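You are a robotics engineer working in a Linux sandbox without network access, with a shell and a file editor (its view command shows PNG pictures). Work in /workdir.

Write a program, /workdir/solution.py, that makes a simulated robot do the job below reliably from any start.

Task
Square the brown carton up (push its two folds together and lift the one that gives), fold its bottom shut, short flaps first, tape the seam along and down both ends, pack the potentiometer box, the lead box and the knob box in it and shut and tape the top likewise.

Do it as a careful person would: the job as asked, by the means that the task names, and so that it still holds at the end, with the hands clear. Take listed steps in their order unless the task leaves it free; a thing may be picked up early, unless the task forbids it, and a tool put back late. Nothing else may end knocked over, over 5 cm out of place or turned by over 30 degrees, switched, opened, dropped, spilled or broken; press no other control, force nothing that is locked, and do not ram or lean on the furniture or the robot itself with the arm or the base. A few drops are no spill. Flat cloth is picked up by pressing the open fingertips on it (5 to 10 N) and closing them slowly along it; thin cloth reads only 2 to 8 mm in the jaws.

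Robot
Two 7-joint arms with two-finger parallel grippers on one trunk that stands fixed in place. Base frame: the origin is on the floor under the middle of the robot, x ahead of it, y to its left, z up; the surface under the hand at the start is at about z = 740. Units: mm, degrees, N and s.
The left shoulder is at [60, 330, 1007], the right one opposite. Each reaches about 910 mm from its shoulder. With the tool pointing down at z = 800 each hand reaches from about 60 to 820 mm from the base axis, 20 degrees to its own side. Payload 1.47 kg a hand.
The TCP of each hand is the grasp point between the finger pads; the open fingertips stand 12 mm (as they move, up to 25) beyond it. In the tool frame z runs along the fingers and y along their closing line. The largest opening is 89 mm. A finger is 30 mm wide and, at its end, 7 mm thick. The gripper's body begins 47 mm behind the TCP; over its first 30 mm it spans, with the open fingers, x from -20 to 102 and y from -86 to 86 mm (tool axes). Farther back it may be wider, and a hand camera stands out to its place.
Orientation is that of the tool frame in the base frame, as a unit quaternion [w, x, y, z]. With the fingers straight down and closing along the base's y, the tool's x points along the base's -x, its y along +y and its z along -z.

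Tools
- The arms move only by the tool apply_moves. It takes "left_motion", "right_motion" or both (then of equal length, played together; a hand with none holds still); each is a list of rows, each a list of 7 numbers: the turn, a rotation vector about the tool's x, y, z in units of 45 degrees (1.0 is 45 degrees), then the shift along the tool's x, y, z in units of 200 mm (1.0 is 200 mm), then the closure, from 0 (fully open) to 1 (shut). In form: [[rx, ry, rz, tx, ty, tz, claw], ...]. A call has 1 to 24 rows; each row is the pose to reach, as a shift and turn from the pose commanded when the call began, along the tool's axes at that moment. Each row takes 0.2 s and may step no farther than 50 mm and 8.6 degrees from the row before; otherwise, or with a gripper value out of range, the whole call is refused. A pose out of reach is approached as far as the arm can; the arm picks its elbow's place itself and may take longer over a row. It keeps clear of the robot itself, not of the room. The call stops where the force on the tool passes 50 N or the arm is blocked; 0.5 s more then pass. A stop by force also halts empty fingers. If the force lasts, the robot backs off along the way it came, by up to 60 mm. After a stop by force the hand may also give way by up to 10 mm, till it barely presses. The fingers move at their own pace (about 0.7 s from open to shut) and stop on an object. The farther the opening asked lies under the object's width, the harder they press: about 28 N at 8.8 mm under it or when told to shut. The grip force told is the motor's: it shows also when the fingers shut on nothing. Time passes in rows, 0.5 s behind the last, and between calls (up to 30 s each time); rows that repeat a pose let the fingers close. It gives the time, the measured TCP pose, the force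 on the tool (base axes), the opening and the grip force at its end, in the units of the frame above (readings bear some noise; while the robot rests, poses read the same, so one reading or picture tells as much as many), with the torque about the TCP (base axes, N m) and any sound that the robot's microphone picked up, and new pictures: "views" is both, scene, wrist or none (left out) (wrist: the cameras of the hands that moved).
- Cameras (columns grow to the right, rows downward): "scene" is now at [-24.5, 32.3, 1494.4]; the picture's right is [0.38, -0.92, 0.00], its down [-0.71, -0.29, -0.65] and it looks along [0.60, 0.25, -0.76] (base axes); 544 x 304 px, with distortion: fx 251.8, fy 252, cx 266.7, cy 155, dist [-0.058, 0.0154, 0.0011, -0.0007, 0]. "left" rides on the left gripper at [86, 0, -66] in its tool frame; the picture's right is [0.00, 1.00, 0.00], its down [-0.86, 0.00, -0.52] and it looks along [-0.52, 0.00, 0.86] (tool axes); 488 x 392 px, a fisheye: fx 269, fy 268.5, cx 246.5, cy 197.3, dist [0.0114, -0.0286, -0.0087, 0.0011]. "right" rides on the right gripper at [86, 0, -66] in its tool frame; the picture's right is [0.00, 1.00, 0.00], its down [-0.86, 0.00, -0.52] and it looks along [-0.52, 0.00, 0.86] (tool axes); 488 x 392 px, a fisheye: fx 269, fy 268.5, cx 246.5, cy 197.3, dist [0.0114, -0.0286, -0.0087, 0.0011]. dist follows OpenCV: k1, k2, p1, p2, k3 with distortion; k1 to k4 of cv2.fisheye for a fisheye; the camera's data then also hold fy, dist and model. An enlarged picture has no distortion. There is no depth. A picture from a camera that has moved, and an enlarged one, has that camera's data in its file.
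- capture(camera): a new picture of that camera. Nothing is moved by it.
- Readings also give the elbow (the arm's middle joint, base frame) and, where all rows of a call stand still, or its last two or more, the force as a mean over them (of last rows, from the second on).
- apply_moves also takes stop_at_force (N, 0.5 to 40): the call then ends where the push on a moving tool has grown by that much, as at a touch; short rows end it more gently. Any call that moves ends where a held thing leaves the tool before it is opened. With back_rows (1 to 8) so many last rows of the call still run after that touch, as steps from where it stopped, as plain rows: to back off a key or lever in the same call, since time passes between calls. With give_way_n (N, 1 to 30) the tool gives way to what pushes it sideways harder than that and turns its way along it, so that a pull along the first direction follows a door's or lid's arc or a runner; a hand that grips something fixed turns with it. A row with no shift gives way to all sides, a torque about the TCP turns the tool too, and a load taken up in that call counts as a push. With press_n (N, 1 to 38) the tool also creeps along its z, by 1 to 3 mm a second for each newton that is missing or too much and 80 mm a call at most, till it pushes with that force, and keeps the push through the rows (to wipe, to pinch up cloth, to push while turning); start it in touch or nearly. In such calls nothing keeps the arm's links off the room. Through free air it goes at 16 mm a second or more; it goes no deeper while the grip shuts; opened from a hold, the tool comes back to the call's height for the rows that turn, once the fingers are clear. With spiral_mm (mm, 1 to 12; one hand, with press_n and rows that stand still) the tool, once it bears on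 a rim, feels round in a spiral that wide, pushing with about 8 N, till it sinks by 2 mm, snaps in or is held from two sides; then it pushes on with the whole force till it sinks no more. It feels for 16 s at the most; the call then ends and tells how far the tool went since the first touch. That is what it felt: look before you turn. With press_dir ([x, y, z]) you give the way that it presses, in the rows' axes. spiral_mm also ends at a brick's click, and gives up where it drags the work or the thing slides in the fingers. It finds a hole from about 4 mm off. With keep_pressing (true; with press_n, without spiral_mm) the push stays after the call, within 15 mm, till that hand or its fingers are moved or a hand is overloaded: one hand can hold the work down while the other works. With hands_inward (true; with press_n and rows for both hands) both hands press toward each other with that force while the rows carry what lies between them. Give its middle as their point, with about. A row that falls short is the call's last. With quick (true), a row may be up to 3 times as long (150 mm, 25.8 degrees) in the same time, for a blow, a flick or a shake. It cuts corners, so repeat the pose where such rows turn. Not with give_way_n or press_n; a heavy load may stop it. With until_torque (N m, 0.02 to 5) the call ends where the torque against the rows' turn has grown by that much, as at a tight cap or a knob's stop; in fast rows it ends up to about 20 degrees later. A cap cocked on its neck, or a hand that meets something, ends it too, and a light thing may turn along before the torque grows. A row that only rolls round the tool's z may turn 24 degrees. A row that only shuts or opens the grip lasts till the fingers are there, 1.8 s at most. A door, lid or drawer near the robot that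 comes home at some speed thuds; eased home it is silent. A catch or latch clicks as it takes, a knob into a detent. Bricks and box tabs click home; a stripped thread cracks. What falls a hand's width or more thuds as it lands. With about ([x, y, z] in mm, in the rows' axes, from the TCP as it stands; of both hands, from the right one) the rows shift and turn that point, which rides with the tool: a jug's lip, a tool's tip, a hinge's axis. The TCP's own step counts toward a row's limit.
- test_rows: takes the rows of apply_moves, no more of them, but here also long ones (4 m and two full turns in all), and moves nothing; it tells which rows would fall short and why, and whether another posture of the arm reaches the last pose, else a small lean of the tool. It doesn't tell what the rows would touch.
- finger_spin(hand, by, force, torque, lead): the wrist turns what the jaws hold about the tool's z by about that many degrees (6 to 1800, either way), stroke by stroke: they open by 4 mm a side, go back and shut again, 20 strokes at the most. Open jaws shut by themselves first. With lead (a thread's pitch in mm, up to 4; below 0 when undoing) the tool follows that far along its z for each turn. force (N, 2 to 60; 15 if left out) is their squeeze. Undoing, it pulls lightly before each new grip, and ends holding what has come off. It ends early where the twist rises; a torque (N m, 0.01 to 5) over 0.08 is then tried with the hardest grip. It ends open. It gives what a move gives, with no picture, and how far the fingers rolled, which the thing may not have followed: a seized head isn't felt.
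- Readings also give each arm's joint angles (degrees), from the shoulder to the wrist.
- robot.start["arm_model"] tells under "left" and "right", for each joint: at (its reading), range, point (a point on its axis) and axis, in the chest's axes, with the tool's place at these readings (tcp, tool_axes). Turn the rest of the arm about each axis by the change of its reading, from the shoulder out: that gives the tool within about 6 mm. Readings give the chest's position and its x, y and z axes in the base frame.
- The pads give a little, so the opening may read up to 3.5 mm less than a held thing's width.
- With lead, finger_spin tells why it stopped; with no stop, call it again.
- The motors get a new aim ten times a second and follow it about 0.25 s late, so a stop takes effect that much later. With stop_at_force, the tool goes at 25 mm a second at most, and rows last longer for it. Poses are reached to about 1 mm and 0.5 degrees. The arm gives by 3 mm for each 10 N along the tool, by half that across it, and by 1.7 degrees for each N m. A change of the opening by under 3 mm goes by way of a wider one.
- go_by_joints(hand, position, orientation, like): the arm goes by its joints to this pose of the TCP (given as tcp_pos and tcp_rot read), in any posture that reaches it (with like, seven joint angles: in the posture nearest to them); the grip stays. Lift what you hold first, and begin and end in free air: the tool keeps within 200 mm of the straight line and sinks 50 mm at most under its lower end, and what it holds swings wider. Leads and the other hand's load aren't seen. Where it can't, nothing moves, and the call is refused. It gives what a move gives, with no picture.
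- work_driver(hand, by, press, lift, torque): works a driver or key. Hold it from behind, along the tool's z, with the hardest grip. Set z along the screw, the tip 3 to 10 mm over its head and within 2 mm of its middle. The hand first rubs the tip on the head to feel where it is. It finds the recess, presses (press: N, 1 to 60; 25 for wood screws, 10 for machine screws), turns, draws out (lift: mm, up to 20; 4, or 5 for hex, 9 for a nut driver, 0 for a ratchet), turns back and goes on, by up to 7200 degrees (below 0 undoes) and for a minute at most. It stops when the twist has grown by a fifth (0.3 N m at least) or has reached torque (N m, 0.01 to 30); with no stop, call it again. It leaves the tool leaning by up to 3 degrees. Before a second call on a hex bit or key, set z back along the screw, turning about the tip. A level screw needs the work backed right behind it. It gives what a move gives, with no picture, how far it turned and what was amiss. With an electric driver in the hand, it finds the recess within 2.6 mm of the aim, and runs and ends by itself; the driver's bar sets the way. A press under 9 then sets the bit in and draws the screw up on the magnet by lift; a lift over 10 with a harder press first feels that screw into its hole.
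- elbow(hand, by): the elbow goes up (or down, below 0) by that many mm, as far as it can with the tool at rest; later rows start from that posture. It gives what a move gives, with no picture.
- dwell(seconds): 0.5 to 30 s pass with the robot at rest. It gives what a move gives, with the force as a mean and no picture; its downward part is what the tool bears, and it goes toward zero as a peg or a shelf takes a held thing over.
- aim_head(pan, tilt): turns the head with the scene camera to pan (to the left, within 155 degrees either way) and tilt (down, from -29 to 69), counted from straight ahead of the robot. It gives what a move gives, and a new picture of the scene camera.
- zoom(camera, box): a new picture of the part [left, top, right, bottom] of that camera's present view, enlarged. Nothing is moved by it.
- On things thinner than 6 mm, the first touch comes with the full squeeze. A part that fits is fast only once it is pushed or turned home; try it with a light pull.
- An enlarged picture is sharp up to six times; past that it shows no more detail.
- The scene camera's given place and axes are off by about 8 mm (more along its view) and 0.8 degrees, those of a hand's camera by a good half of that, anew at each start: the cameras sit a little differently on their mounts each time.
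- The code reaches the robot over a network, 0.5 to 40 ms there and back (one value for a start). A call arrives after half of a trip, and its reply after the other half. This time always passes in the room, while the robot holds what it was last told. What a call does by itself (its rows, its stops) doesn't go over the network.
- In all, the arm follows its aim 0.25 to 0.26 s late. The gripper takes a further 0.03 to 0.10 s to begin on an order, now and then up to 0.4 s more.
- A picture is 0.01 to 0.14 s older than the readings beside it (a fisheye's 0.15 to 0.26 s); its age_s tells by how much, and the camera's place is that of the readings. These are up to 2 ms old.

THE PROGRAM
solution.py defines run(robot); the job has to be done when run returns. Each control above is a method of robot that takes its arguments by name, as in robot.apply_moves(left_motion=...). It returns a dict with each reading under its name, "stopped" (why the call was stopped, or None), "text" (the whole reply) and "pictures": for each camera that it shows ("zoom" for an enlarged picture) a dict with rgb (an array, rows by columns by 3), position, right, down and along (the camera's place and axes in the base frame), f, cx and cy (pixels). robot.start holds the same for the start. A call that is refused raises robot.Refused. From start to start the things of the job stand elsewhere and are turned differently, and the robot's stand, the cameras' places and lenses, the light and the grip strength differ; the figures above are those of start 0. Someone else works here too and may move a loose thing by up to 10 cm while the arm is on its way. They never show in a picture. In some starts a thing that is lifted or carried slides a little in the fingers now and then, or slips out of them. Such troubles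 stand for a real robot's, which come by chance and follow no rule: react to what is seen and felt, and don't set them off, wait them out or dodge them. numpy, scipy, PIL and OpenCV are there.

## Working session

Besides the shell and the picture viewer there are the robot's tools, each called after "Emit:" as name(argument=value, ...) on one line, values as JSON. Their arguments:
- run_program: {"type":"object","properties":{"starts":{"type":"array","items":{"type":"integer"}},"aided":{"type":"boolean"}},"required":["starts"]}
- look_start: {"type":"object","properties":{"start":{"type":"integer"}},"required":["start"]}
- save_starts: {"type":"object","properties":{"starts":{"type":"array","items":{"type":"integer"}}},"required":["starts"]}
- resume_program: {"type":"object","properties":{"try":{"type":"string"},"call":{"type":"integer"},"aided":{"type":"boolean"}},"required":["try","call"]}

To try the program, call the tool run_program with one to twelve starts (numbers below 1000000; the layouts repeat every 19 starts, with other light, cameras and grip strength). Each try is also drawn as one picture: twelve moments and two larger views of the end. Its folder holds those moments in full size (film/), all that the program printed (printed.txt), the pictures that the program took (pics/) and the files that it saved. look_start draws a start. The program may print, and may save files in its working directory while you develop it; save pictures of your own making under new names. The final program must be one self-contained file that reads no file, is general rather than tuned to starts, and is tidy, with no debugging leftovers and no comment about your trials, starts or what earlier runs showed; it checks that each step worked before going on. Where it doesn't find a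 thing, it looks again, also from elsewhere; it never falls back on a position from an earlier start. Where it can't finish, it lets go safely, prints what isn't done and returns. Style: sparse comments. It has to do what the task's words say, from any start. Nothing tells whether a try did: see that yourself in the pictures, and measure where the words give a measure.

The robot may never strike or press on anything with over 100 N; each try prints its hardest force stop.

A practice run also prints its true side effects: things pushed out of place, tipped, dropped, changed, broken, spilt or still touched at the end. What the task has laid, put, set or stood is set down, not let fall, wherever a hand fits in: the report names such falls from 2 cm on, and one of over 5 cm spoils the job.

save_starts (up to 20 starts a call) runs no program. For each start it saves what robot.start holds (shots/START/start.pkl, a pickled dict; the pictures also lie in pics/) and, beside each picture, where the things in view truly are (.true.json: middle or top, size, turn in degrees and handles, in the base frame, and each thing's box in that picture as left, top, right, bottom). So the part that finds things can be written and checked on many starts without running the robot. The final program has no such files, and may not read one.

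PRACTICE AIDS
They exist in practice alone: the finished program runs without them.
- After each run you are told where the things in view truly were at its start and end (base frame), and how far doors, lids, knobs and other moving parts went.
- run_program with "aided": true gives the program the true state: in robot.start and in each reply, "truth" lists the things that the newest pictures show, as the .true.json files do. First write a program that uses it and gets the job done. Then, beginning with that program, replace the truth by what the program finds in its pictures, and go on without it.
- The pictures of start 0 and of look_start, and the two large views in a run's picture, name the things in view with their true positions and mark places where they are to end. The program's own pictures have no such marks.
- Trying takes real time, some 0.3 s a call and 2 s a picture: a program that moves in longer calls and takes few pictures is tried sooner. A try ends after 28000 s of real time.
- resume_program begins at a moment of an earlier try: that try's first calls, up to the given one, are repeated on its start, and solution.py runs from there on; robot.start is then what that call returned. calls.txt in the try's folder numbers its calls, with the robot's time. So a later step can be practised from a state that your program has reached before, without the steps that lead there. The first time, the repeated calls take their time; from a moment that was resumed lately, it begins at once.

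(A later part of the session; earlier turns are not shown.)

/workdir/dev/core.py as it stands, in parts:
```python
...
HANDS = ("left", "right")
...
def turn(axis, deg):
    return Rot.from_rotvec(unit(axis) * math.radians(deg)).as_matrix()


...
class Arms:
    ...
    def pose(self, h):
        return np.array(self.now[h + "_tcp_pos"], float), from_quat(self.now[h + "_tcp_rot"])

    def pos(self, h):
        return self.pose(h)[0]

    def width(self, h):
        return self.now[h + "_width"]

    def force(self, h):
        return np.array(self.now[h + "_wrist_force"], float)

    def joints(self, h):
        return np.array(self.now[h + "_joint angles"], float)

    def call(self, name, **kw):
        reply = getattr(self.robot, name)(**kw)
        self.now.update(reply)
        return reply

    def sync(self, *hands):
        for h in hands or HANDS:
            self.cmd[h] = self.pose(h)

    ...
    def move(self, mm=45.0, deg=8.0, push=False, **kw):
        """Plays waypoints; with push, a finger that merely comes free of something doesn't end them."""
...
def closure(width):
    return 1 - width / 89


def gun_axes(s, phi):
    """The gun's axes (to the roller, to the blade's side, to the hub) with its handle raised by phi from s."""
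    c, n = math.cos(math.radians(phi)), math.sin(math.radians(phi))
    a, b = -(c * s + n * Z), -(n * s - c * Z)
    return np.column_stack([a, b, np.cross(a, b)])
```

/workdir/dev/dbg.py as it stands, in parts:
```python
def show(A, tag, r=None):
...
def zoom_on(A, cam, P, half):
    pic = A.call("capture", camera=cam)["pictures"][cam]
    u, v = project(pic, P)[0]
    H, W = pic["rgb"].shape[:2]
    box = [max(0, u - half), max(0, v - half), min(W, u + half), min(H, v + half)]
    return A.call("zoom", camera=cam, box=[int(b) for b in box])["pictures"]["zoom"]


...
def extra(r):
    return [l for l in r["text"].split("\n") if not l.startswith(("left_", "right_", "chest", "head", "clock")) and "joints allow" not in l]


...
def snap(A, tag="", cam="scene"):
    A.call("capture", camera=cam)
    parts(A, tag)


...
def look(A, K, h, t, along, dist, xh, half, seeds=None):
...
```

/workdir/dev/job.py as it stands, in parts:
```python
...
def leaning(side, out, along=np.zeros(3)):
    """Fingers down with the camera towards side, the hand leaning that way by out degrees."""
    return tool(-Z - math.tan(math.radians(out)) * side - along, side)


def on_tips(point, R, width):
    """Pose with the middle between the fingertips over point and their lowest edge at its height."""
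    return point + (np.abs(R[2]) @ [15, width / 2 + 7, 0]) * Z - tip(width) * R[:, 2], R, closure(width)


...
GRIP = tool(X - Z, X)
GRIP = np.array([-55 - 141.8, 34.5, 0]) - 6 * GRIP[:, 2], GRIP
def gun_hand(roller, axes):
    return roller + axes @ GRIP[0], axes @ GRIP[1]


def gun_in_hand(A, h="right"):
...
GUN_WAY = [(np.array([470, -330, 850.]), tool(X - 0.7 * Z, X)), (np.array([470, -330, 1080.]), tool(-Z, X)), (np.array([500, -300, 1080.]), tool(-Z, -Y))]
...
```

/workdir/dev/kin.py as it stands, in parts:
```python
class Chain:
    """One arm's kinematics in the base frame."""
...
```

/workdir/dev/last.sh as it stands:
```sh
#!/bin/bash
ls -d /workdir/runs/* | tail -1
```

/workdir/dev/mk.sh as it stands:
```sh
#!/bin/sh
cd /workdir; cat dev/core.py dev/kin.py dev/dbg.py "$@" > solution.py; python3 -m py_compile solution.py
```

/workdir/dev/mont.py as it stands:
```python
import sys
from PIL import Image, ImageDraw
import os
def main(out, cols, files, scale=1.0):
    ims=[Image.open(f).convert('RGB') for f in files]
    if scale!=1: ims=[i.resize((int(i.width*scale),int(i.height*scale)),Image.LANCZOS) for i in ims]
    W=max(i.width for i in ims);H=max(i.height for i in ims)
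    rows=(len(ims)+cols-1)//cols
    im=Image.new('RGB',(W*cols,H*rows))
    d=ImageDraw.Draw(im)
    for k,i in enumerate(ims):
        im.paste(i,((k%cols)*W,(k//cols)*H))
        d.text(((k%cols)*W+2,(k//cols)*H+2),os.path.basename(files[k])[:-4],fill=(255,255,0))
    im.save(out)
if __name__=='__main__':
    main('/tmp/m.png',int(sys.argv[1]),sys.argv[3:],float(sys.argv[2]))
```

View /tmp/m.png

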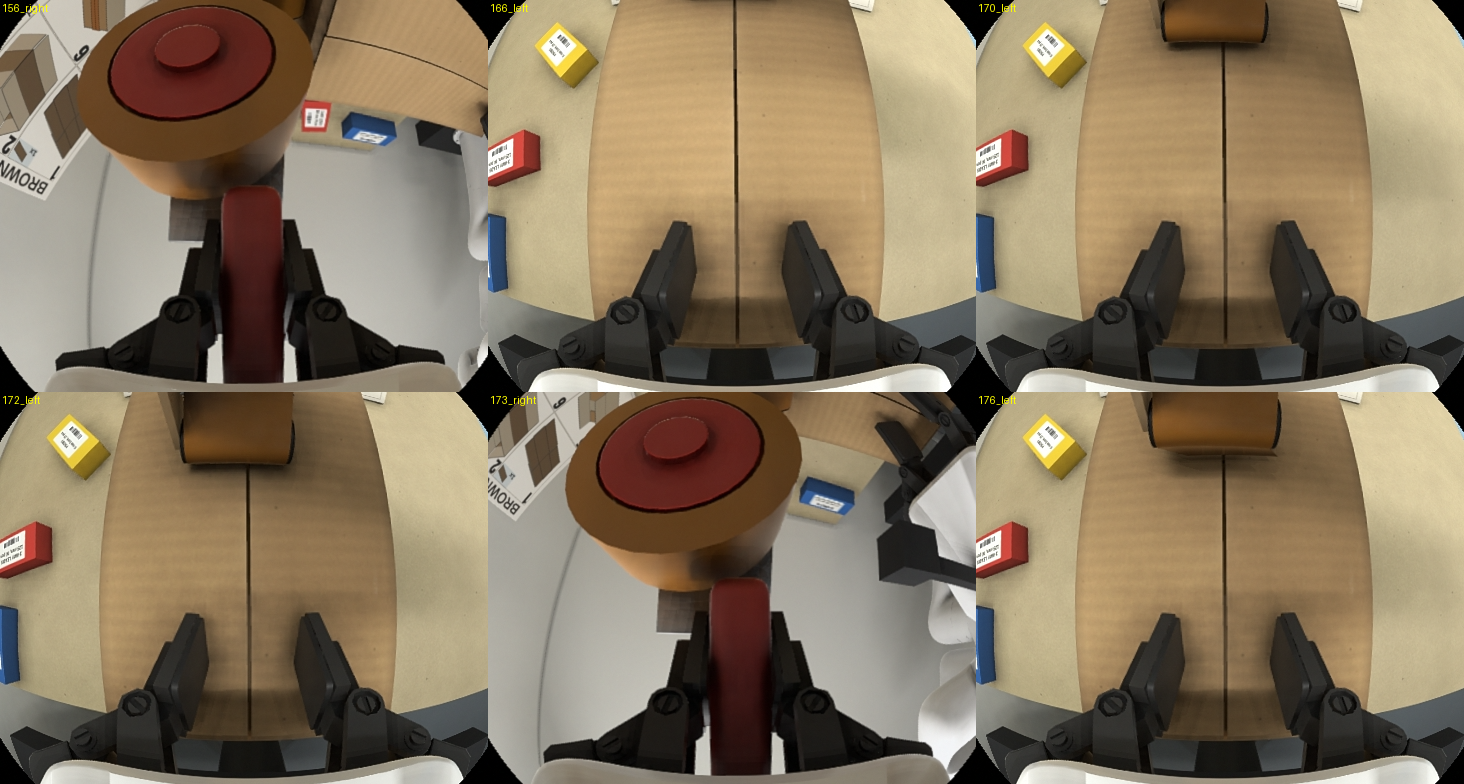

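```bash
cd /workdir
d=$(dev/last.sh); tail -9 $d/calls.txt
cat > dev/e1.py <<'E'


def run(robot):
    A = Arms(robot)
    A.claw = {"left": closure(46), "right": 1.0}
    c, u = np.array([468, 22, 866]), turn(Z, 1) @ X
    v = np.cross(Z, u)
    def at(s, z, phi):
        return gun_hand(c + s * u + z * Z, gun_axes(-u, phi))
    def go(tag, *w, **kw):
        r = A.move(right=[at(*x) for x in w], **kw); show(A, tag, r); print("   T", A.now["right_wrist_torque"], [e for e in extra(r) if "stops so" not in e and "stopped" not in e])
    R = leaning(v, 35)
    p = on_tips(c + 54 * v + 53 * Z, R, 60)[0]
    A.move(left=[(A.pos("left") + 30 * Z,), (A.pos("left") + 30 * Z + 100 * v,), (p + 40 * Z + 60 * v, R, closure(60)), (p + 12 * Z,)], push=True)
    A.sync("left")
    r = A.move(left=[(p - 10 * Z, R)], stop_at_force=6, mm=4); print(A.pos("left") - p)
    r = A.move(left=[(A.cmd["left"][0] - 3 * Z,)] * 2); show(A, "hold2", r)
    for x, phi in ((0, 72), (-40, 60), (-80, 48), (-110, 43)):
        w = (x, 61, phi)
        go("top %d" % x, w, w, w, mm=10, stop_at_force=20)
    e = -113.7 + 2
    for a in (30, 60, 90):
        w = (e - 9 * math.sin(math.radians(a)), 51 + 9 * math.cos(math.radians(a)), 43)
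        go("edge %d" % a, w, w, w, stop_at_force=20)
    for z in (30, 10, -12):
        w = (e - 9, z, 43)
        go("down %d" % z, w, w, w, mm=6, stop_at_force=20)
    A.call("capture", camera="scene"); A.call("capture", camera="right")
    for phi in (50, 56, 62, 68):
        x = min(e - 9, -113.7 + 4 - (-12.5 * math.cos(math.radians(phi)) + 27 * math.sin(math.radians(phi))))
        w = (x, -12, phi)
        go("cut %d" % phi, w, w, w, stop_at_force=20)
    A.call("capture", camera="scene")
    for d in (15, 35, 60):
        w = (x - d, -12, phi)
        go("away", w, w, w, stop_at_force=20)
    zoom_on(A, "scene", c - 113 * u + 20 * Z, 50); snap(A)
E
dev/mk.sh dev/job.py dev/e1.py
```

```text
136 206.0 s apply_moves
137 206.0 s capture
138 207.8 s apply_moves
139 207.8 s capture
140 207.8 s capture
141 209.1 s apply_moves
142 210.6 s apply_moves
143 210.6 s capture
144 210.7 s capture
```

Emit:
resume_program(try="032_start17", call=138, aided=true)

```text
start 17: the program ran to its end; ended at 250 s after 26 calls; force stops 0; side effects: carton front bottom is still touched; tape gun is still touched; picture: runs/033_start17/film.png
truly, at the start (base frame, mm): brown carton middle [468.0, 87.0, 742.0], turned -90.0 degrees; potentiometer box middle [353.0, 400.0, 760.0], turned 176.0 degrees; brown carton inside top [423.0, 87.0, 818.0], turned -90.0 degrees; lead box middle [492.0, 354.0, 760.0], turned 102.0 degrees; knob box middle [649.0, 271.0, 760.0], turned 50.0 degrees; brown carton back wall middle [468.0, -62.0, 751.0], turned to 178.0 degrees (shut 90.0, open 0.0); brown carton back bottom flap middle [379.0, -62.0, 751.0], turned to 0.0 degrees (shut 90.0, open 0.0); brown carton back top flap middle [557.0, -62.0, 751.0],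 turned to 0.0 degrees (shut 90.0, open 0.0); brown carton left wall middle [468.0, 123.0, 748.0], turned to 2.0 degrees (shut 90.0, open 0.0); brown carton front bottom flap middle [379.0, 87.0, 742.0], turned to 0.0 degrees (shut 90.0, open 0.0); brown carton front top flap middle [557.0, 87.0, 742.0], turned to 0.0 degrees (shut 90.0, open 0.0); brown carton left bottom flap middle [383.0, 123.0, 748.0], turned to 0.0 degrees (shut 90.0, open 0.0); brown carton left top flap middle [553.0, 123.0, 748.0], turned to 0.0 degrees (shut 90.0, open 0.0); red tape gun middle [497.0, -324.0, 769.0], turned 10.0 degrees; carton leaflet middle [847.0, 13.0, 873.0], turned -90.0 degrees
truly, at the end (base frame, mm): brown carton middle [476.0, 103.0, 866.0], turned -175.0 degrees; potentiometer box middle [353.0, 400.0, 760.0], turned 176.0 degrees; brown carton inside top [483.0, 27.0, 911.0], turned -175.0 degrees; lead box middle [492.0, 354.0, 760.0], turned 102.0 degrees; knob box middle [654.0, 277.0, 760.0], turned 47.0 degrees; brown carton front bottom flap middle [480.0, 65.0, 918.0], turned to 89.3 degrees (shut 90.0, open 0.0); red tape gun middle [270.0, 19.0, 1005.0], turned 7.0 degrees; brown carton right bottom flap middle [410.0, 20.0, 913.0], turned to 89.7 degrees (shut 90.0, open 0.0); brown carton back bottom flap middle [486.0, -12.0, 917.0], turned to 89.5 degrees (shut 90.0, open 0.0); brown carton left bottom flap middle [556.0, 33.0, 913.0], turned to 89.7 degrees (shut 90.0, open 0.0); brown carton right wall middle [372.0, 16.0, 866.0], turned to 89.7 degrees (shut 90.0, open 0.0); brown carton back wall middle [490.0, -50.0, 866.0], turned to 90.3 degrees (shut 90.0, open 0.0); brown carton front top flap middle [476.0, 103.0, 778.0], turned to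 0.8 degrees (shut 90.0, open 0.0); brown carton right top flap middle [372.0, 16.0, 782.0], turned to -0.0 degrees (shut 90.0, open 0.0); brown carton left top flap middle [594.0, 37.0, 782.0], turned to 0.9 degrees (shut 90.0, open 0.0); carton leaflet middle [847.0, 13.0, 873.0], turned -90.0 degrees
truly, parts that move: brown carton back wall turns from 90 (shut) to 0 (open) degrees: 178 at the start, 90.1 to 178 on the way, 90.3 at the end; brown carton back bottom flap turns from 90 (shut) to 0 (open) degrees: 0 at the start, 0 to 89.7 on the way, 89.5 at the end; brown carton back top flap turns from 90 (shut) to 0 (open) degrees: 0 at the start, 0 to 0 on the way, 0 at the end; brown carton left wall turns from 90 (shut) to 0 (open) degrees: 2 at the start, 2 to 89.9 on the way, 89.7 at the end; brown carton front bottom flap turns from 90 (shut) to 0 (open) degrees: 0 at the start, 0 to 89.3 on the way, 89.3 at the end; brown carton front top flap turns from 90 (shut) to 0 (open) degrees: 0 at the start, 0 to 0.8 on the way, 0.8 at the end; brown carton left bottom flap turns from 90 (shut) to 0 (open) degrees: 0 at the start, 0 to 89.7 on the way, 89.7 at the end; brown carton left top flap turns from 90 (shut) to 0 (open) degrees: 0 at the start, 0 to 1 on the way, 0.9 at the end
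ge 60 t=231.8 | l p=[467.3, 89.7, 944.6] e=[0.6, 0.9, 2.7]/0.2 F=[-0.5, 0.2, 4.3] w=60.1 | r p=[223.9, 14.4, 1084.5] e=[-1.2, 0.9, 0.7]/0.5 F=[-2.5, -0.3, -0.3] w=22.0
   T [-0.02, 0.13, 0.01] []
edge 90 t=232.9 | l p=[468.0, 90.1, 944.8] e=[1.3, 1.3, 2.9]/0.3 F=[1.4, 0.1, 4.5] w=60.1 | r p=[223.5, 14.2, 1078.6] e=[-0.4, 0.7, -0.7]/1.0 F=[-0.8, -0.7, -3.6] w=22.0
   T [-0.05, 0.46, -0.01] []
down 30 t=234.7 | l p=[467.9, 90.1, 944.8] e=[1.2, 1.3, 2.9]/0.3 F=[0.9, 0.5, 4.0] w=60.1 | r p=[223.8, 14.4, 1057.4] e=[-0.1, 0.9, -0.9]/0.9 F=[-0.7, 0.1, -4.4] w=22.0
   T [-0.06, 0.68, -0.01] []
down 10 t=236.4 | l p=[468.0, 90.1, 944.8] e=[1.3, 1.3, 2.9]/0.3 F=[1.3, -1.0, 4.9] w=60.1 | r p=[224.1, 13.3, 1037.2] e=[0.2, -0.2, -1.1]/0.9 F=[-1.6, -0.4, -4.6] w=22.0
   T [-0.06, 0.6, -0.02] []
down -12 t=238.3 | l p=[467.6, 90.3, 944.7] e=[0.9, 1.5, 2.8]/0.3 F=[2.0, -1.1, 3.7] w=60.1 | r p=[223.4, 14.8, 1014.8] e=[-0.5, 1.3, -1.5]/0.5 F=[-0.6, -1.3, -5.3] w=22.0
   T [-0.03, 0.55, 0.02] []
cut 50 t=240.2 | l p=[467.8, 90.6, 944.7] e=[1.1, 1.8, 2.8]/0.4 F=[2.6, -0.6, 5.0] w=60.1 | r p=[242.5, 14.0, 1030.1] e=[-0.5, 0.2, -0.1]/0.3 F=[-3.6, -0.2, -3.1] w=22.0
   T [-0.05, 0.46, -0.03] ['heard: snap']
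cut 56 t=241.9 | l p=[468.1, 91.2, 944.5] e=[1.4, 2.4, 2.6]/0.5 F=[2.1, 1.0, 3.5] w=60.7 | r p=[258.7, 14.8, 1040.3] e=[-0.5, 0.7, 0.3]/0.3 F=[-2.8, 0.0, -2.4] w=22.0
   T [-0.01, 0.5, 0.08] []
cut 62 t=243.6 | l p=[468.3, 91.2, 944.5] e=[1.6, 2.4, 2.6]/0.6 F=[2.2, 1.3, 4.2] w=60.7 | r p=[275.6, 16.5, 1049.0] e=[-0.9, 2.1, 1.3]/0.4 F=[-4.5, -0.4, -0.2] w=22.0
   T [-0.03, 0.62, 0.12] []
cut 68 t=245.2 | l p=[468.3, 91.1, 944.5] e=[1.6, 2.3, 2.6]/0.6 F=[2.4, 0.5, 3.8] w=60.7 | r p=[292.5, 15.0, 1055.7] e=[-2.2, 0.3, 2.4]/0.5 F=[-4.8, 0.0, -1.2] w=22.0
   T [0.06, 0.52, 0.11] []
away t=246.8 | l p=[468.2, 91.0, 944.5] e=[1.5, 2.2, 2.6]/0.5 F=[2.2, -0.2, 4.8] w=60.0 | r p=[278.6, 13.7, 1053.0] e=[-1.1, -0.8, -0.3]/0.4 F=[0.3, -0.5, -4.1] w=22.0
   T [-0.04, 0.21, -0.02] []
away t=248.5 | l p=[468.0, 91.0, 944.5] e=[1.3, 2.2, 2.6]/0.5 F=[0.5, 0.2, 3.6] w=60.0 | r p=[259.7, 12.8, 1052.9] e=[-0.0, -1.3, -0.4]/0.3 F=[-0.7, 0.4, -4.2] w=22.0
   T [-0.05, 0.2, 0.02] []
away t=250.4 | l p=[468.0, 91.0, 944.5] e=[1.3, 2.2, 2.6]/0.5 F=[0.9, 1.6, 4.2] w=60.0 | r p=[232.5, 12.5, 1053.6] e=[-2.2, -1.2, 0.3]/0.3 F=[-0.8, -0.1, -3.6] w=22.0
   T [-0.04, 0.19, -0.01] []
 Bbf=90 bw=90 fbf=89 ftf=1 lbf=90 ltf=1 rbf=90 rtf=-0 rw=90 carton [476.0, 103.0, 866.0] yaw -175.0 tilt 90 z [816.0, 917.0]
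```

```bash
cd /workdir; d=$(dev/last.sh); cut -c1-250 $d/printed.txt | head -24; ls $d/pics | grep png
```

```text
[-0.15044808  0.94221452  0.34735359]
hold2 t=215.0 | l p=[466.8, 89.1, 944.6] e=[0.1, 0.3, 2.7]/0.1 F=[-1.2, 0.0, 5.2] w=60.1 | r p=[501.3, 17.4, 1134.9] e=[-0.3, 0.0, 0.3]/0.4 F=[0.3, -0.2, -3.1] w=22.0
top 0 t=218.4 | l p=[466.8, 89.7, 944.6] e=[0.1, 0.9, 2.7]/0.1 F=[-2.0, -0.3, 5.5] w=60.1 | r p=[438.6, 16.0, 1131.9] e=[-0.2, -1.2, 3.0]/0.8 F=[1.3, -0.1, 5.5] w=22.0
   T [0.07, -0.36, -0.01] ['heard: rip, rip']
top -40 t=222.6 | l p=[466.9, 89.8, 944.6] e=[0.2, 1.0, 2.7]/0.1 F=[-0.7, -0.5, 5.2] w=60.1 | r p=[356.4, 15.0, 1120.5] e=[-1.0, -0.8, 2.1]/0.7 F=[0.0, 0.6, 3.3] w=22.0
   T [0.0, -0.4, 0.05] ['heard: rip, rip, rip']
top -80 t=226.8 | l p=[466.9, 89.8, 944.5] e=[0.2, 1.0, 2.6]/0.1 F=[-1.2, 0.0, 5.6] w=60.1 | r p=[279.1, 14.6, 1101.0] e=[-0.1, 0.1, 1.5]/0.6 F=[0.2, 0.4, 0.9] w=22.0
   T [0.0, -0.32, -0.01] ['heard: rip, rip']
top -110 t=229.5 | l p=[466.9, 89.8, 944.5] e=[0.2, 1.0, 2.6]/0.1 F=[-0.8, -0.9, 5.1] w=60.1 | r p=[234.0, 14.0, 1090.8] e=[-0.6, 0.3, 1.5]/0.4 F=[-1.1, -1.0, 1.4] w=22.0
   T [-0.01, -0.3, 0.04] ['heard: rip']
edge 30 t=230.7 | l p=[467.3, 89.8, 944.6] e=[0.6, 1.0, 2.7]/0.2 F=[-0.2, -0.7, 5.3] w=60.1 | r p=[227.1, 15.8, 1086.4] e=[-1.3, 2.2, -0.7]/0.7 F=[-2.6, -0.7, 0.6] w=22.0
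   T [-0.07, 0.24, -0.02] []
edge 60 t=231.8 | l p=[467.3, 89.7, 944.6] e=[0.6, 0.9, 2.7]/0.2 F=[-0.5, 0.2, 4.3] w=60.1 | r p=[223.9, 14.4, 1084.5] e=[-1.2, 0.9, 0.7]/0.5 F=[-2.5, -0.3, -0.3] w=22.0
   T [-0.02, 0.13, 0.01] []
edge 90 t=232.9 | l p=[468.0, 90.1, 944.8] e=[1.3, 1.3, 2.9]/0.3 F=[1.4, 0.1, 4.5] w=60.1 | r p=[223.5, 14.2, 1078.6] e=[-0.4, 0.7, -0.7]/1.0 F=[-0.8, -0.7, -3.6] w=22.0
   T [-0.05, 0.46, -0.01] []
down 30 t=234.7 | l p=[467.9, 90.1, 944.8] e=[1.2, 1.3, 2.9]/0.3 F=[0.9, 0.5, 4.0] w=60.1 | r p=[223.8, 14.4, 1057.4] e=[-0.1, 0.9, -0.9]/0.9 F=[-0.7, 0.1, -4.4] w=22.0
   T [-0.06, 0.68, -0.01] []
down 10 t=236.4 | l p=[468.0, 90.1, 944.8] e=[1.3, 1.3, 2.9]/0.3 F=[1.3, -1.0, 4.9] w=60.1 | r p=[224.1, 13.3, 1037.2] e=[0.2, -0.2, -1.1]/0.9 F=[-1.6, -0.4, -4.6] w=22.0
   T [-0.06, 0.6, -0.02] []
down -12 t=238.3 | l p=[467.6, 90.3, 944.7] e=[0.9, 1.5, 2.8]/0.3 F=[2.0, -1.1, 3.7] w=60.1 | r p=[223.4, 14.8, 1014.8] e=[-0.5, 1.3, -1.5]/0.5 F=[-0.6, -1.3, -5.3] w=22.0
   T [-0.03, 0.55, 0.02] []
cut 50 t=240.2 | l p=[467.8, 90.6, 944.7] e=[1.1, 1.8, 2.8]/0.4 F=[2.6, -0.6, 5.0] w=60.1 | r p=[242.5, 14.0, 1030.1] e=[-0.5, 0.2, -0.1]/0.3 F=[-3.6, -0.2, -3.1] w=22.0
   T [-0.05, 0.46, -0.03] ['heard: snap']
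190_scene.png
191_right.png
196_scene.png
200_scene.png
201_zoom.png
202_scene.png
```

```bash
cd /workdir; d=$(dev/last.sh); python3 dev/mont.py 2 1.3 $d/pics/{190_scene,191_right,196_scene,201_zoom}.png; cat $d/calls.txt | tail -27 | tr '\n' ';'
```

```text
138 207.8 s apply_moves;139 212.4 s apply_moves;140 214.1 s apply_moves;141 215.0 s apply_moves;142 218.4 s apply_moves;143 222.6 s apply_moves;144 226.8 s apply_moves;145 229.5 s apply_moves;146 230.7 s apply_moves;147 231.8 s apply_moves;148 232.9 s apply_moves;149 234.7 s apply_moves;150 236.4 s apply_moves;151 238.3 s apply_moves;152 238.3 s capture;153 238.4 s capture;154 240.2 s apply_moves;155 241.9 s apply_moves;156 243.6 s apply_moves;157 245.2 s apply_moves;158 245.2 s capture;159 246.8 s apply_moves;160 248.5 s apply_moves;161 250.4 s apply_moves;162 250.4 s capture;163 250.4 s zoom;164 250.4 s capture;
```

View /tmp/m.png

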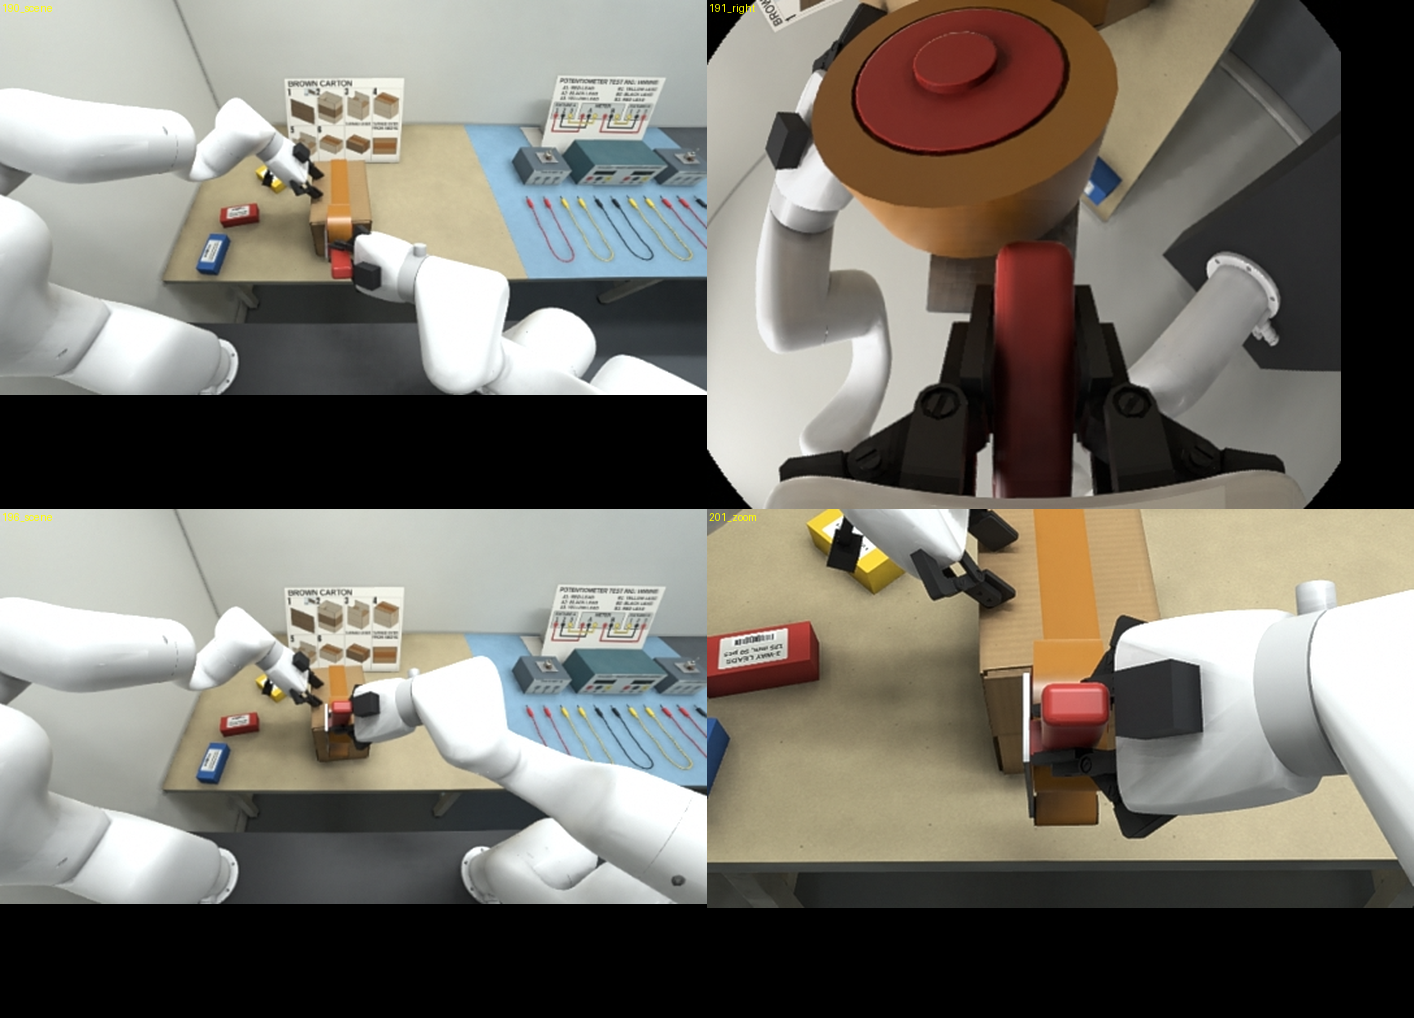

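```bash
cd /workdir
cat > dev/e1.py <<'E'


def run(robot):
    A = Arms(robot)
    K = {h: Chain(robot.start, h) for h in HANDS}
    A.claw = {"left": closure(60), "right": 1.0}
    c, u = np.array([483, 27, 866]), turn(Z, 5) @ X
    A.move(right=[(A.pos("right") + 120 * Z - 100 * Y,), GUN_WAY[-1]], left=[(A.pos("left") + 120 * Z + 100 * Y,)], push=True, mm=30, deg=6)
    print(A.joints("right"))
    zoom_on(A, "scene", c - 60 * u + 20 * Z, 50)
    look(A, K, "left", c - 113 * u + 20 * Z, [0.8, -0.4, -0.75], 230, Y + Z, 120)
    look(A, K, "left", c + 113 * u + 20 * Z, [-0.45, -0.5, -0.75], 220, Y + X, 120)
E
dev/mk.sh dev/job.py dev/e1.py
```

```text
(no output)
```

Emit:
resume_program(try="033_start17", call=164, aided=true)

```text
start 17: the program ran to its end; ended at 264 s after 13 calls; force stops 0; side effects: tape gun is still touched; picture: runs/034_start17/film.png
truly, at the start (base frame, mm): brown carton middle [468.0, 87.0, 742.0], turned -90.0 degrees; potentiometer box middle [353.0, 400.0, 760.0], turned 176.0 degrees; brown carton inside top [423.0, 87.0, 818.0], turned -90.0 degrees; lead box middle [492.0, 354.0, 760.0], turned 102.0 degrees; knob box middle [649.0, 271.0, 760.0], turned 50.0 degrees; brown carton back wall middle [468.0, -62.0, 751.0], turned to 178.0 degrees (shut 90.0, open 0.0); brown carton back bottom flap middle [379.0, -62.0, 751.0], turned to 0.0 degrees (shut 90.0, open 0.0); brown carton back top flap middle [557.0, -62.0, 751.0], turned to 0.0 degrees (shut 90.0, open 0.0); brown carton left wall middle [468.0, 123.0, 748.0], turned to 2.0 degrees (shut 90.0, open 0.0); brown carton front bottom flap middle [379.0, 87.0, 742.0], turned to 0.0 degrees (shut 90.0, open 0.0); brown carton front top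 flap middle [557.0, 87.0, 742.0], turned to 0.0 degrees (shut 90.0, open 0.0); brown carton left bottom flap middle [383.0, 123.0, 748.0], turned to 0.0 degrees (shut 90.0, open 0.0); brown carton left top flap middle [553.0, 123.0, 748.0], turned to 0.0 degrees (shut 90.0, open 0.0); red tape gun middle [497.0, -324.0, 769.0], turned 10.0 degrees; carton leaflet middle [847.0, 13.0, 873.0], turned -90.0 degrees
truly, at the end (base frame, mm): brown carton middle [475.0, 104.0, 866.0], turned -175.0 degrees; potentiometer box middle [353.0, 400.0, 760.0], turned 176.0 degrees; brown carton inside top [482.0, 27.0, 911.0], turned -175.0 degrees; lead box middle [492.0, 354.0, 760.0], turned 102.0 degrees; knob box middle [654.0, 277.0, 760.0], turned 47.0 degrees; red tape gun middle [521.0, -335.0, 1034.0], turned -90.0 degrees; brown carton left bottom flap middle [555.0, 34.0, 913.0], turned to 89.7 degrees (shut 90.0, open 0.0); brown carton left wall middle [593.0, 38.0, 866.0], turned to 89.7 degrees (shut 90.0, open 0.0); brown carton front bottom flap middle [478.0, 66.0, 918.0], turned to 89.3 degrees (shut 90.0, open 0.0); brown carton back bottom flap middle [485.0, -11.0, 917.0], turned to 89.5 degrees (shut 90.0, open 0.0); brown carton left top flap middle [592.0, 38.0, 782.0], turned to 0.9 degrees (shut 90.0, open 0.0); brown carton back wall middle [489.0, -49.0, 866.0], turned to 90.3 degrees (shut 90.0, open 0.0); brown carton right bottom flap middle [408.0, 20.0, 913.0], turned to 89.7 degrees (shut 90.0, open 0.0); brown carton front top flap middle [475.0, 103.0, 778.0], turned to 0.8 degrees (shut 90.0, open 0.0); carton leaflet middle [847.0, 13.0, 873.0], turned -90.0 degrees; brown carton back top flap middle [489.0, -49.0, 778.0], turned to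 0.3 degrees (shut 90.0, open 0.0)
truly, parts that move: brown carton back wall turns from 90 (shut) to 0 (open) degrees: 178 at the start, 90.3 to 178 on the way, 90.3 at the end; brown carton back bottom flap turns from 90 (shut) to 0 (open) degrees: 0 at the start, 0 to 89.7 on the way, 89.5 at the end; brown carton back top flap turns from 90 (shut) to 0 (open) degrees: 0 at the start, 0 to 0.3 on the way, 0.3 at the end; brown carton left wall turns from 90 (shut) to 0 (open) degrees: 2 at the start, 2 to 89.7 on the way, 89.7 at the end; brown carton front bottom flap turns from 90 (shut) to 0 (open) degrees: 0 at the start, 0 to 89.3 on the way, 89.3 at the end; brown carton front top flap turns from 90 (shut) to 0 (open) degrees: 0 at the start, 0 to 1.2 on the way, 0.8 at the end; brown carton left bottom flap turns from 90 (shut) to 0 (open) degrees: 0 at the start, 0 to 89.7 on the way, 89.7 at the end; brown carton left top flap turns from 90 (shut) to 0 (open) degrees: 0 at the start, 0 to 0.9 on the way, 0.9 at the end
[ 5.900e+00 -7.100e+00 -1.600e+00  1.064e+02 -1.000e-01  8.020e+01
  9.410e+01]
look t=259.0 | l p=[255.3, 34.1, 952.8] e=[-0.4, -1.5, -1.8]/0.1 F=[0.5, 0.0, 0.1] w=59.6 | r p=[503.8, -296.8, 1079.7] e=[3.8, 3.2, -0.3]/0.3 F=[0.0, 0.3, -4.4] w=21.9
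look t=264.3 | l p=[625.2, 76.8, 1002.5] e=[-1.9, 0.8, 1.6]/0.2 F=[0.3, 0.2, 0.0] w=59.6 | r p=[503.8, -296.8, 1079.7] e=[3.8, 3.2, -0.3]/0.3 F=[-0.1, 0.2, -4.1] w=21.9
```

```bash
cd /workdir; d=$(dev/last.sh); python3 dev/mont.py 2 1.3 $d/pics/*zoom.png
```

```text
(no output)
```

View /tmp/m.png

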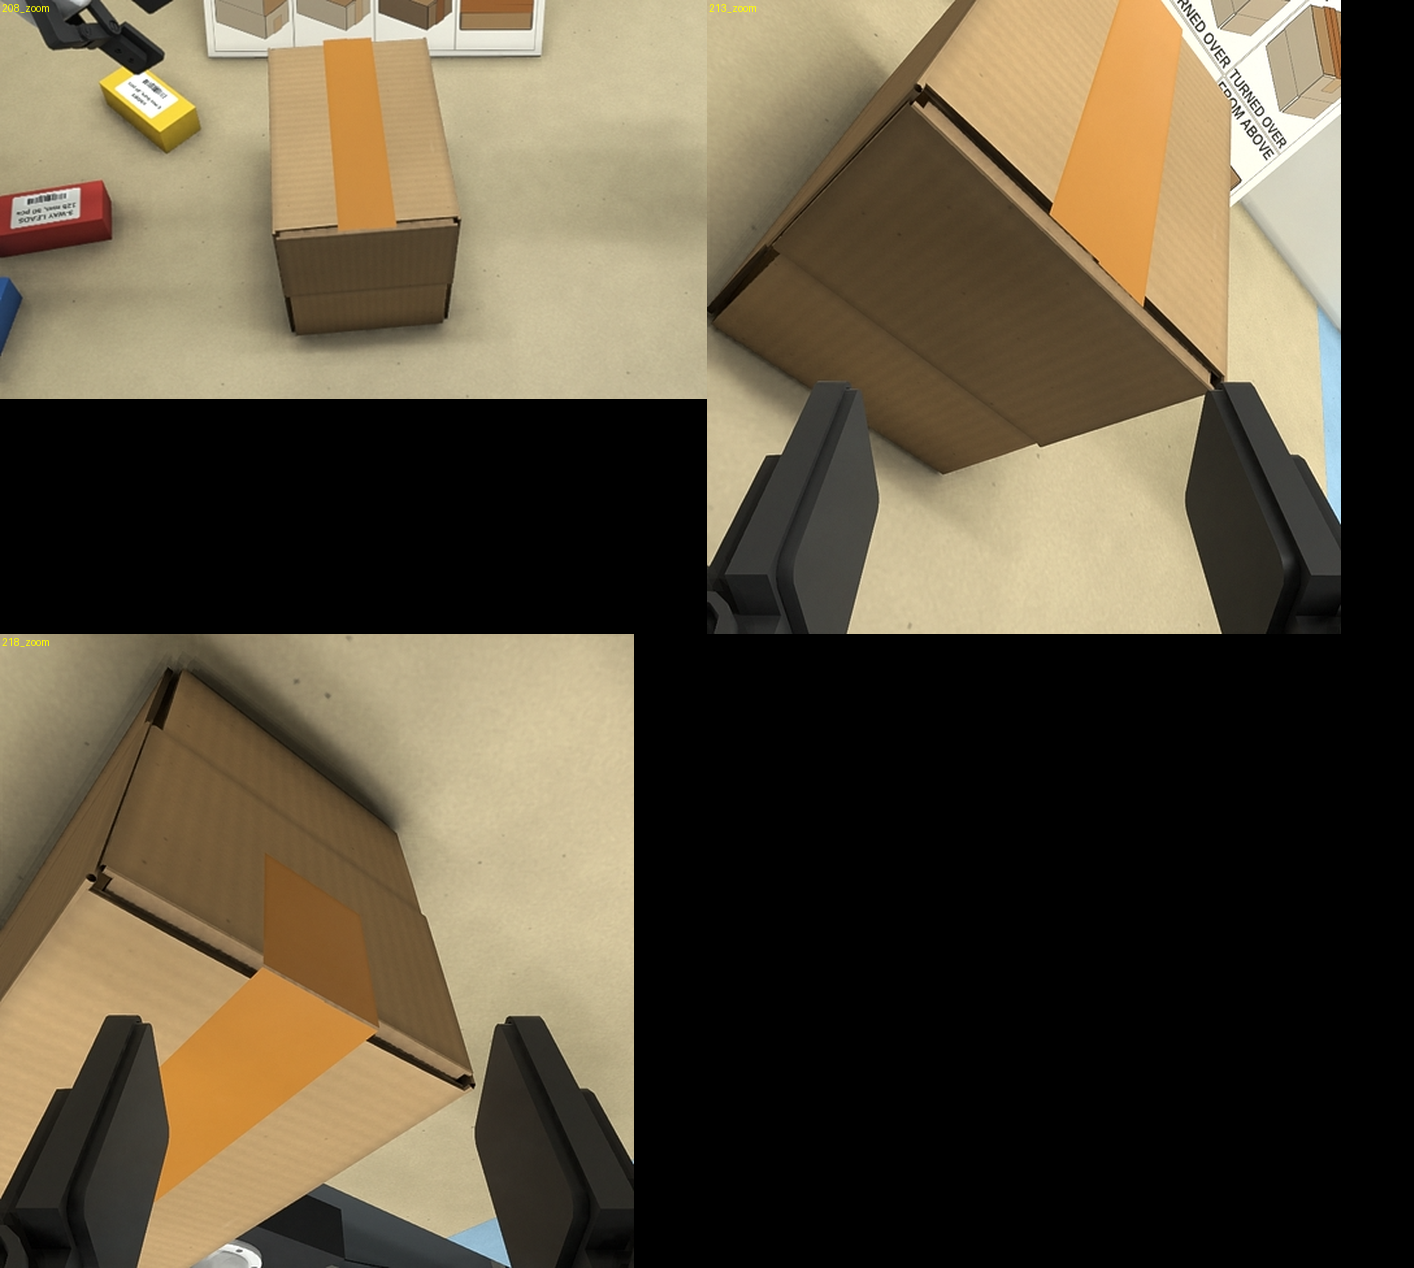

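```bash
cd /workdir; cat > dev/e1.py <<'E'


def run(robot):
    A = Arms(robot)
    K = {h: Chain(robot.start, h) for h in HANDS}
    A.claw = {"left": closure(46), "right": 1.0}
    c, u = np.array([468, 22, 866]), turn(Z, 1) @ X
    v = np.cross(Z, u)
    def at(s, z, phi):
        return gun_hand(c + s * u + z * Z, gun_axes(-u, phi))
    def where():
        p, R = A.pose("right")
        G = R @ GRIP[1].T
        r = p - G @ GRIP[0] - c
        return np.round([r @ u, r @ v, r[2], math.degrees(math.atan2(-G[2, 0], G[:, 0] @ u))], 1)
    def tell(tag, r):
        print(tag, where(), "FR", A.force("right"), "T", A.now["right_wrist_torque"], "FL", A.force("left"), "w", A.width("right"), [e[:150] for e in extra(r) if "stops so" not in e])
    def go(tag, *w, **kw):
        tell(tag, A.move(right=[at(*x) for x in w], **kw))
    R = leaning(v, 35)
    p = on_tips(c + 52 * v + 53 * Z, R, 89)[0]
    A.move(left=[(A.pos("left") + 30 * Z,), (A.pos("left") + 30 * Z + 100 * v,), (p + 40 * Z + 60 * v, R, 0), (p + 12 * Z,)], push=True)
    A.sync("left")
    r = A.move(left=[(p - 10 * Z, R)], stop_at_force=6, mm=4); print(A.pos("left") - p)
    r = A.move(left=[(A.cmd["left"][0] - 8 * Z,)] * 3); show(A, "hold2", r)
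    w = (-105, 59, 40)
    go("top", (0, 60, 70), w, w, w, mm=10, stop_at_force=20)
    e = -113.7 + 2
    for a in (30, 60, 90):
        d = np.interp(a, [0, 90], [8, 3])
        w = (e - d * math.sin(math.radians(a)), 51 + d * math.cos(math.radians(a)), 40)
        go("edge %d" % a, w, w, w, stop_at_force=20)
    print(A.joints("right"))
    for dz in (8, 20, 20, 20):
        p, R = A.cmd["right"]
        tell("down", A.move(right=[(p - dz * Z,), (p - dz * Z,), (p - dz * Z,)], mm=4, press_n=6, press_dir=[float(x) for x in R.T @ u]))
    s, _, z, _ = where()
    for phi in (43, 46, 49, 52, 55):
        w = (s + 3, z, phi)
        r = A.move(right=[at(*w)] * 3, stop_at_force=15); tell("cut", r)
        if "snap" in r["text"]:
            break
    w = (s - 40, z, phi)
    go("away", w, w, w, stop_at_force=20)
    A.move(right=[(A.pos("right") + 120 * Z - 100 * Y,), GUN_WAY[-1]], left=[(A.pos("left") + 120 * Z + 100 * Y,)], push=True, mm=30, deg=6)
    zoom_on(A, "scene", c - 60 * u + 20 * Z, 50); snap(A); gun_in_hand(A)
E
dev/mk.sh dev/job.py dev/e1.py
```

```text
(no output)
```

Emit:
resume_program(try="032_start17", call=138, aided=true)

```text
start 17: the program ran to its end; ended at 252 s after 23 calls; force stops 0; side effects: tape gun is still touched; picture: runs/035_start17/film.png
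truly, at the start (base frame, mm): brown carton middle [468.0, 87.0, 742.0], turned -90.0 degrees; potentiometer box middle [353.0, 400.0, 760.0], turned 176.0 degrees; brown carton inside top [423.0, 87.0, 818.0], turned -90.0 degrees; lead box middle [492.0, 354.0, 760.0], turned 102.0 degrees; knob box middle [649.0, 271.0, 760.0], turned 50.0 degrees; brown carton back wall middle [468.0, -62.0, 751.0], turned to 178.0 degrees (shut 90.0, open 0.0); brown carton back bottom flap middle [379.0, -62.0, 751.0], turned to 0.0 degrees (shut 90.0, open 0.0); brown carton back top flap middle [557.0, -62.0, 751.0], turned to 0.0 degrees (shut 90.0, open 0.0); brown carton left wall middle [468.0, 123.0, 748.0], turned to 2.0 degrees (shut 90.0, open 0.0); brown carton front bottom flap middle [379.0, 87.0, 742.0], turned to 0.0 degrees (shut 90.0, open 0.0); brown carton front top flap middle [557.0, 87.0, 742.0], turned to 0.0 degrees (shut 90.0, open 0.0); brown carton left bottom flap middle [383.0, 123.0, 748.0], turned to 0.0 degrees (shut 90.0, open 0.0); brown carton left top flap middle [553.0, 123.0, 748.0], turned to 0.0 degrees (shut 90.0, open 0.0); red tape gun middle [497.0, -324.0, 769.0], turned 10.0 degrees; carton leaflet middle [847.0, 13.0, 873.0], turned -90.0 degrees
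truly, at the end (base frame, mm): brown carton middle [475.0, 108.0, 866.0], turned -176.0 degrees; potentiometer box middle [353.0, 400.0, 760.0], turned 176.0 degrees; brown carton inside top [480.0, 31.0, 911.0], turned -176.0 degrees; lead box middle [492.0, 354.0, 760.0], turned 102.0 degrees; knob box middle [654.0, 277.0, 760.0], turned 47.0 degrees; red tape gun middle [516.0, -338.0, 1035.0], turned -91.0 degrees; brown carton front bottom flap middle [478.0, 70.0, 918.0], turned to 89.3 degrees (shut 90.0, open 0.0); brown carton left bottom flap middle [554.0, 37.0, 913.0], turned to 89.7 degrees (shut 90.0, open 0.0); brown carton right bottom flap middle [407.0, 26.0, 913.0], turned to 89.7 degrees (shut 90.0, open 0.0); brown carton back bottom flap middle [483.0, -7.0, 917.0], turned to 89.6 degrees (shut 90.0, open 0.0); brown carton right wall middle [369.0, 23.0, 866.0], turned to 89.7 degrees (shut 90.0, open 0.0); brown carton front top flap middle [475.0, 107.0, 778.0], turned to 1.9 degrees (shut 90.0, open 0.0); brown carton back wall middle [486.0, -45.0, 866.0], turned to 90.3 degrees (shut 90.0, open 0.0); brown carton left top flap middle [591.0, 40.0, 782.0], turned to 0.9 degrees (shut 90.0, open 0.0); brown carton right top flap middle [369.0, 23.0, 782.0], turned to -0.0 degrees (shut 90.0, open 0.0); brown carton back top flap middle [486.0, -45.0, 778.0], turned to 0.7 degrees (shut 90.0, open 0.0)
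truly, parts that move: brown carton back wall turns from 90 (shut) to 0 (open) degrees: 178 at the start, 90.3 to 178 on the way, 90.3 at the end; brown carton back bottom flap turns from 90 (shut) to 0 (open) degrees: 0 at the start, 0 to 89.7 on the way, 89.6 at the end; brown carton back top flap turns from 90 (shut) to 0 (open) degrees: 0 at the start, 0 to 0.7 on the way, 0.7 at the end; brown carton left wall turns from 90 (shut) to 0 (open) degrees: 2 at the start, 2 to 89.7 on the way, 89.7 at the end; brown carton front bottom flap turns from 90 (shut) to 0 (open) degrees: 0 at the start, 0 to 89.4 on the way, 89.3 at the end; brown carton front top flap turns from 90 (shut) to 0 (open) degrees: 0 at the start, 0 to 2.7 on the way, 1.9 at the end; brown carton left bottom flap turns from 90 (shut) to 0 (open) degrees: 0 at the start, 0 to 89.7 on the way, 89.7 at the end; brown carton left top flap turns from 90 (shut) to 0 (open) degrees: 0 at the start, 0 to 0.9 on the way, 0.9 at the end
[-0.37516411  0.58719114  0.49669606]
hold2 t=215.0 | l p=[466.7, 81.8, 937.2] e=[0.1, 0.5, 7.5]/0.2 F=[-4.5, 0.2, 14.5] w=89.1 | r p=[501.1, 17.3, 1134.9] e=[-0.5, -0.1, 0.3]/0.4 F=[-0.9, -0.1, -3.3] w=22.0
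top [-104.1    0.5   62.4   39. ] FR [ 0.2 -1.2  2.6] T [-0.05, -0.53, -0.03] FL [-2.9  0.7 14. ] w 22.0 ['heard: rip, rip, rip, rip']
edge 30 [-118.9    1.2   56.3   40.2] FR [-3.6 -0.5  1.8] T [-0.11, 0.15, -0.06] FL [-1.9 -0.7 13.1] w 22.0 []
edge 60 [-118.9    1.7   56.3   39.8] FR [-5.1 -1.2  4.6] T [-0.16, -0.1, -0.11] FL [-1.4 -1.3 13.1] w 22.0 []
edge 90 [-118.2    3.6   56.6   39.6] FR [-7.1 -1.   7.5] T [-0.17, -0.12, -0.08] FL [-1.9 -1.1 13.5] w 22.0 []
[ 33.7 -66.9  47.3 165.7  74.9  16.1  86.5]
down [-118.9    6.8   55.    38.4] FR [-7.9  0.5 11.9] T [0.02, -0.64, 0.07] FL [-0.7 -1.3 12.2] w 22.0 []
down [-127.8    0.4   19.2   40.6] FR [ 0.   0.5 -4.1] T [-0.04, 0.31, 0.01] FL [-0.9 -0.2 12. ] w 22.0 []
down [-120.4    3.7   -2.    41.5] FR [-3.9  0.5 -4.2] T [-0.03, 0.89, -0.01] FL [-0.6 -0.1 12.8] w 22.0 ['heard: snap, rip']
down [-118.6    4.1  -22.    41.9] FR [-4.7  0.9 -4.3] T [-0.04, 1.09, -0.06] FL [ 1.2 -0.7 11.4] w 22.0 []
cut [-116.4   -1.6  -23.2   43.3] FR [-4.9 -0.7 -4.6] T [-0.07, 1.08, 0.1] FL [ 0.7 -1.2 11.3] w 22.4 []
cut [-115.3   -0.7  -20.9   45.7] FR [-5.8 -0.9 -2.6] T [0.0, 0.96, 0.14] FL [ 2.1  0.  11.1] w 22.4 []
cut [-115.     0.5  -20.4   48.4] FR [-6.6  0.2 -1.3] T [0.02, 0.76, 0.22] FL [2.9 0.9 8.5] w 22.4 []
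cut [-114.9    0.2  -19.1   51.4] FR [-9.1 -2.2  0.6] T [-0.03, 0.71, 0.13] FL [ 4.4 -0.5  8.5] w 22.4 []
cut [-115.8    0.2  -18.5   54.5] FR [-7.7  0.  -0.9] T [0.13, 0.76, 0.26] FL [5.  0.5 9.5] w 22.4 []
away [-150.1   -1.4  -18.    53.2] FR [-1.1  0.  -4.6] T [-0.04, 0.25, -0.01] FL [ 2.5  0.9 10.1] w 22.1 []
 Bbf=90 bw=90 fbf=89 ftf=2 lbf=90 ltf=1 lw=90 rbf=90 rtf=-0 rw=90 carton [475.0, 108.0, 866.0] yaw -176.0 tilt 90 z [816.0, 917.0]
gun in tool: centre [ 36.9 -16.9  44.1] handle [-28.4  -0.9 -22.6] angle 44.4 tilt 46
```

```bash
cd /workdir; d=$(dev/last.sh); python3 dev/mont.py 1 1.3 $d/pics/*zoom.png
```

```text
(no output)
```

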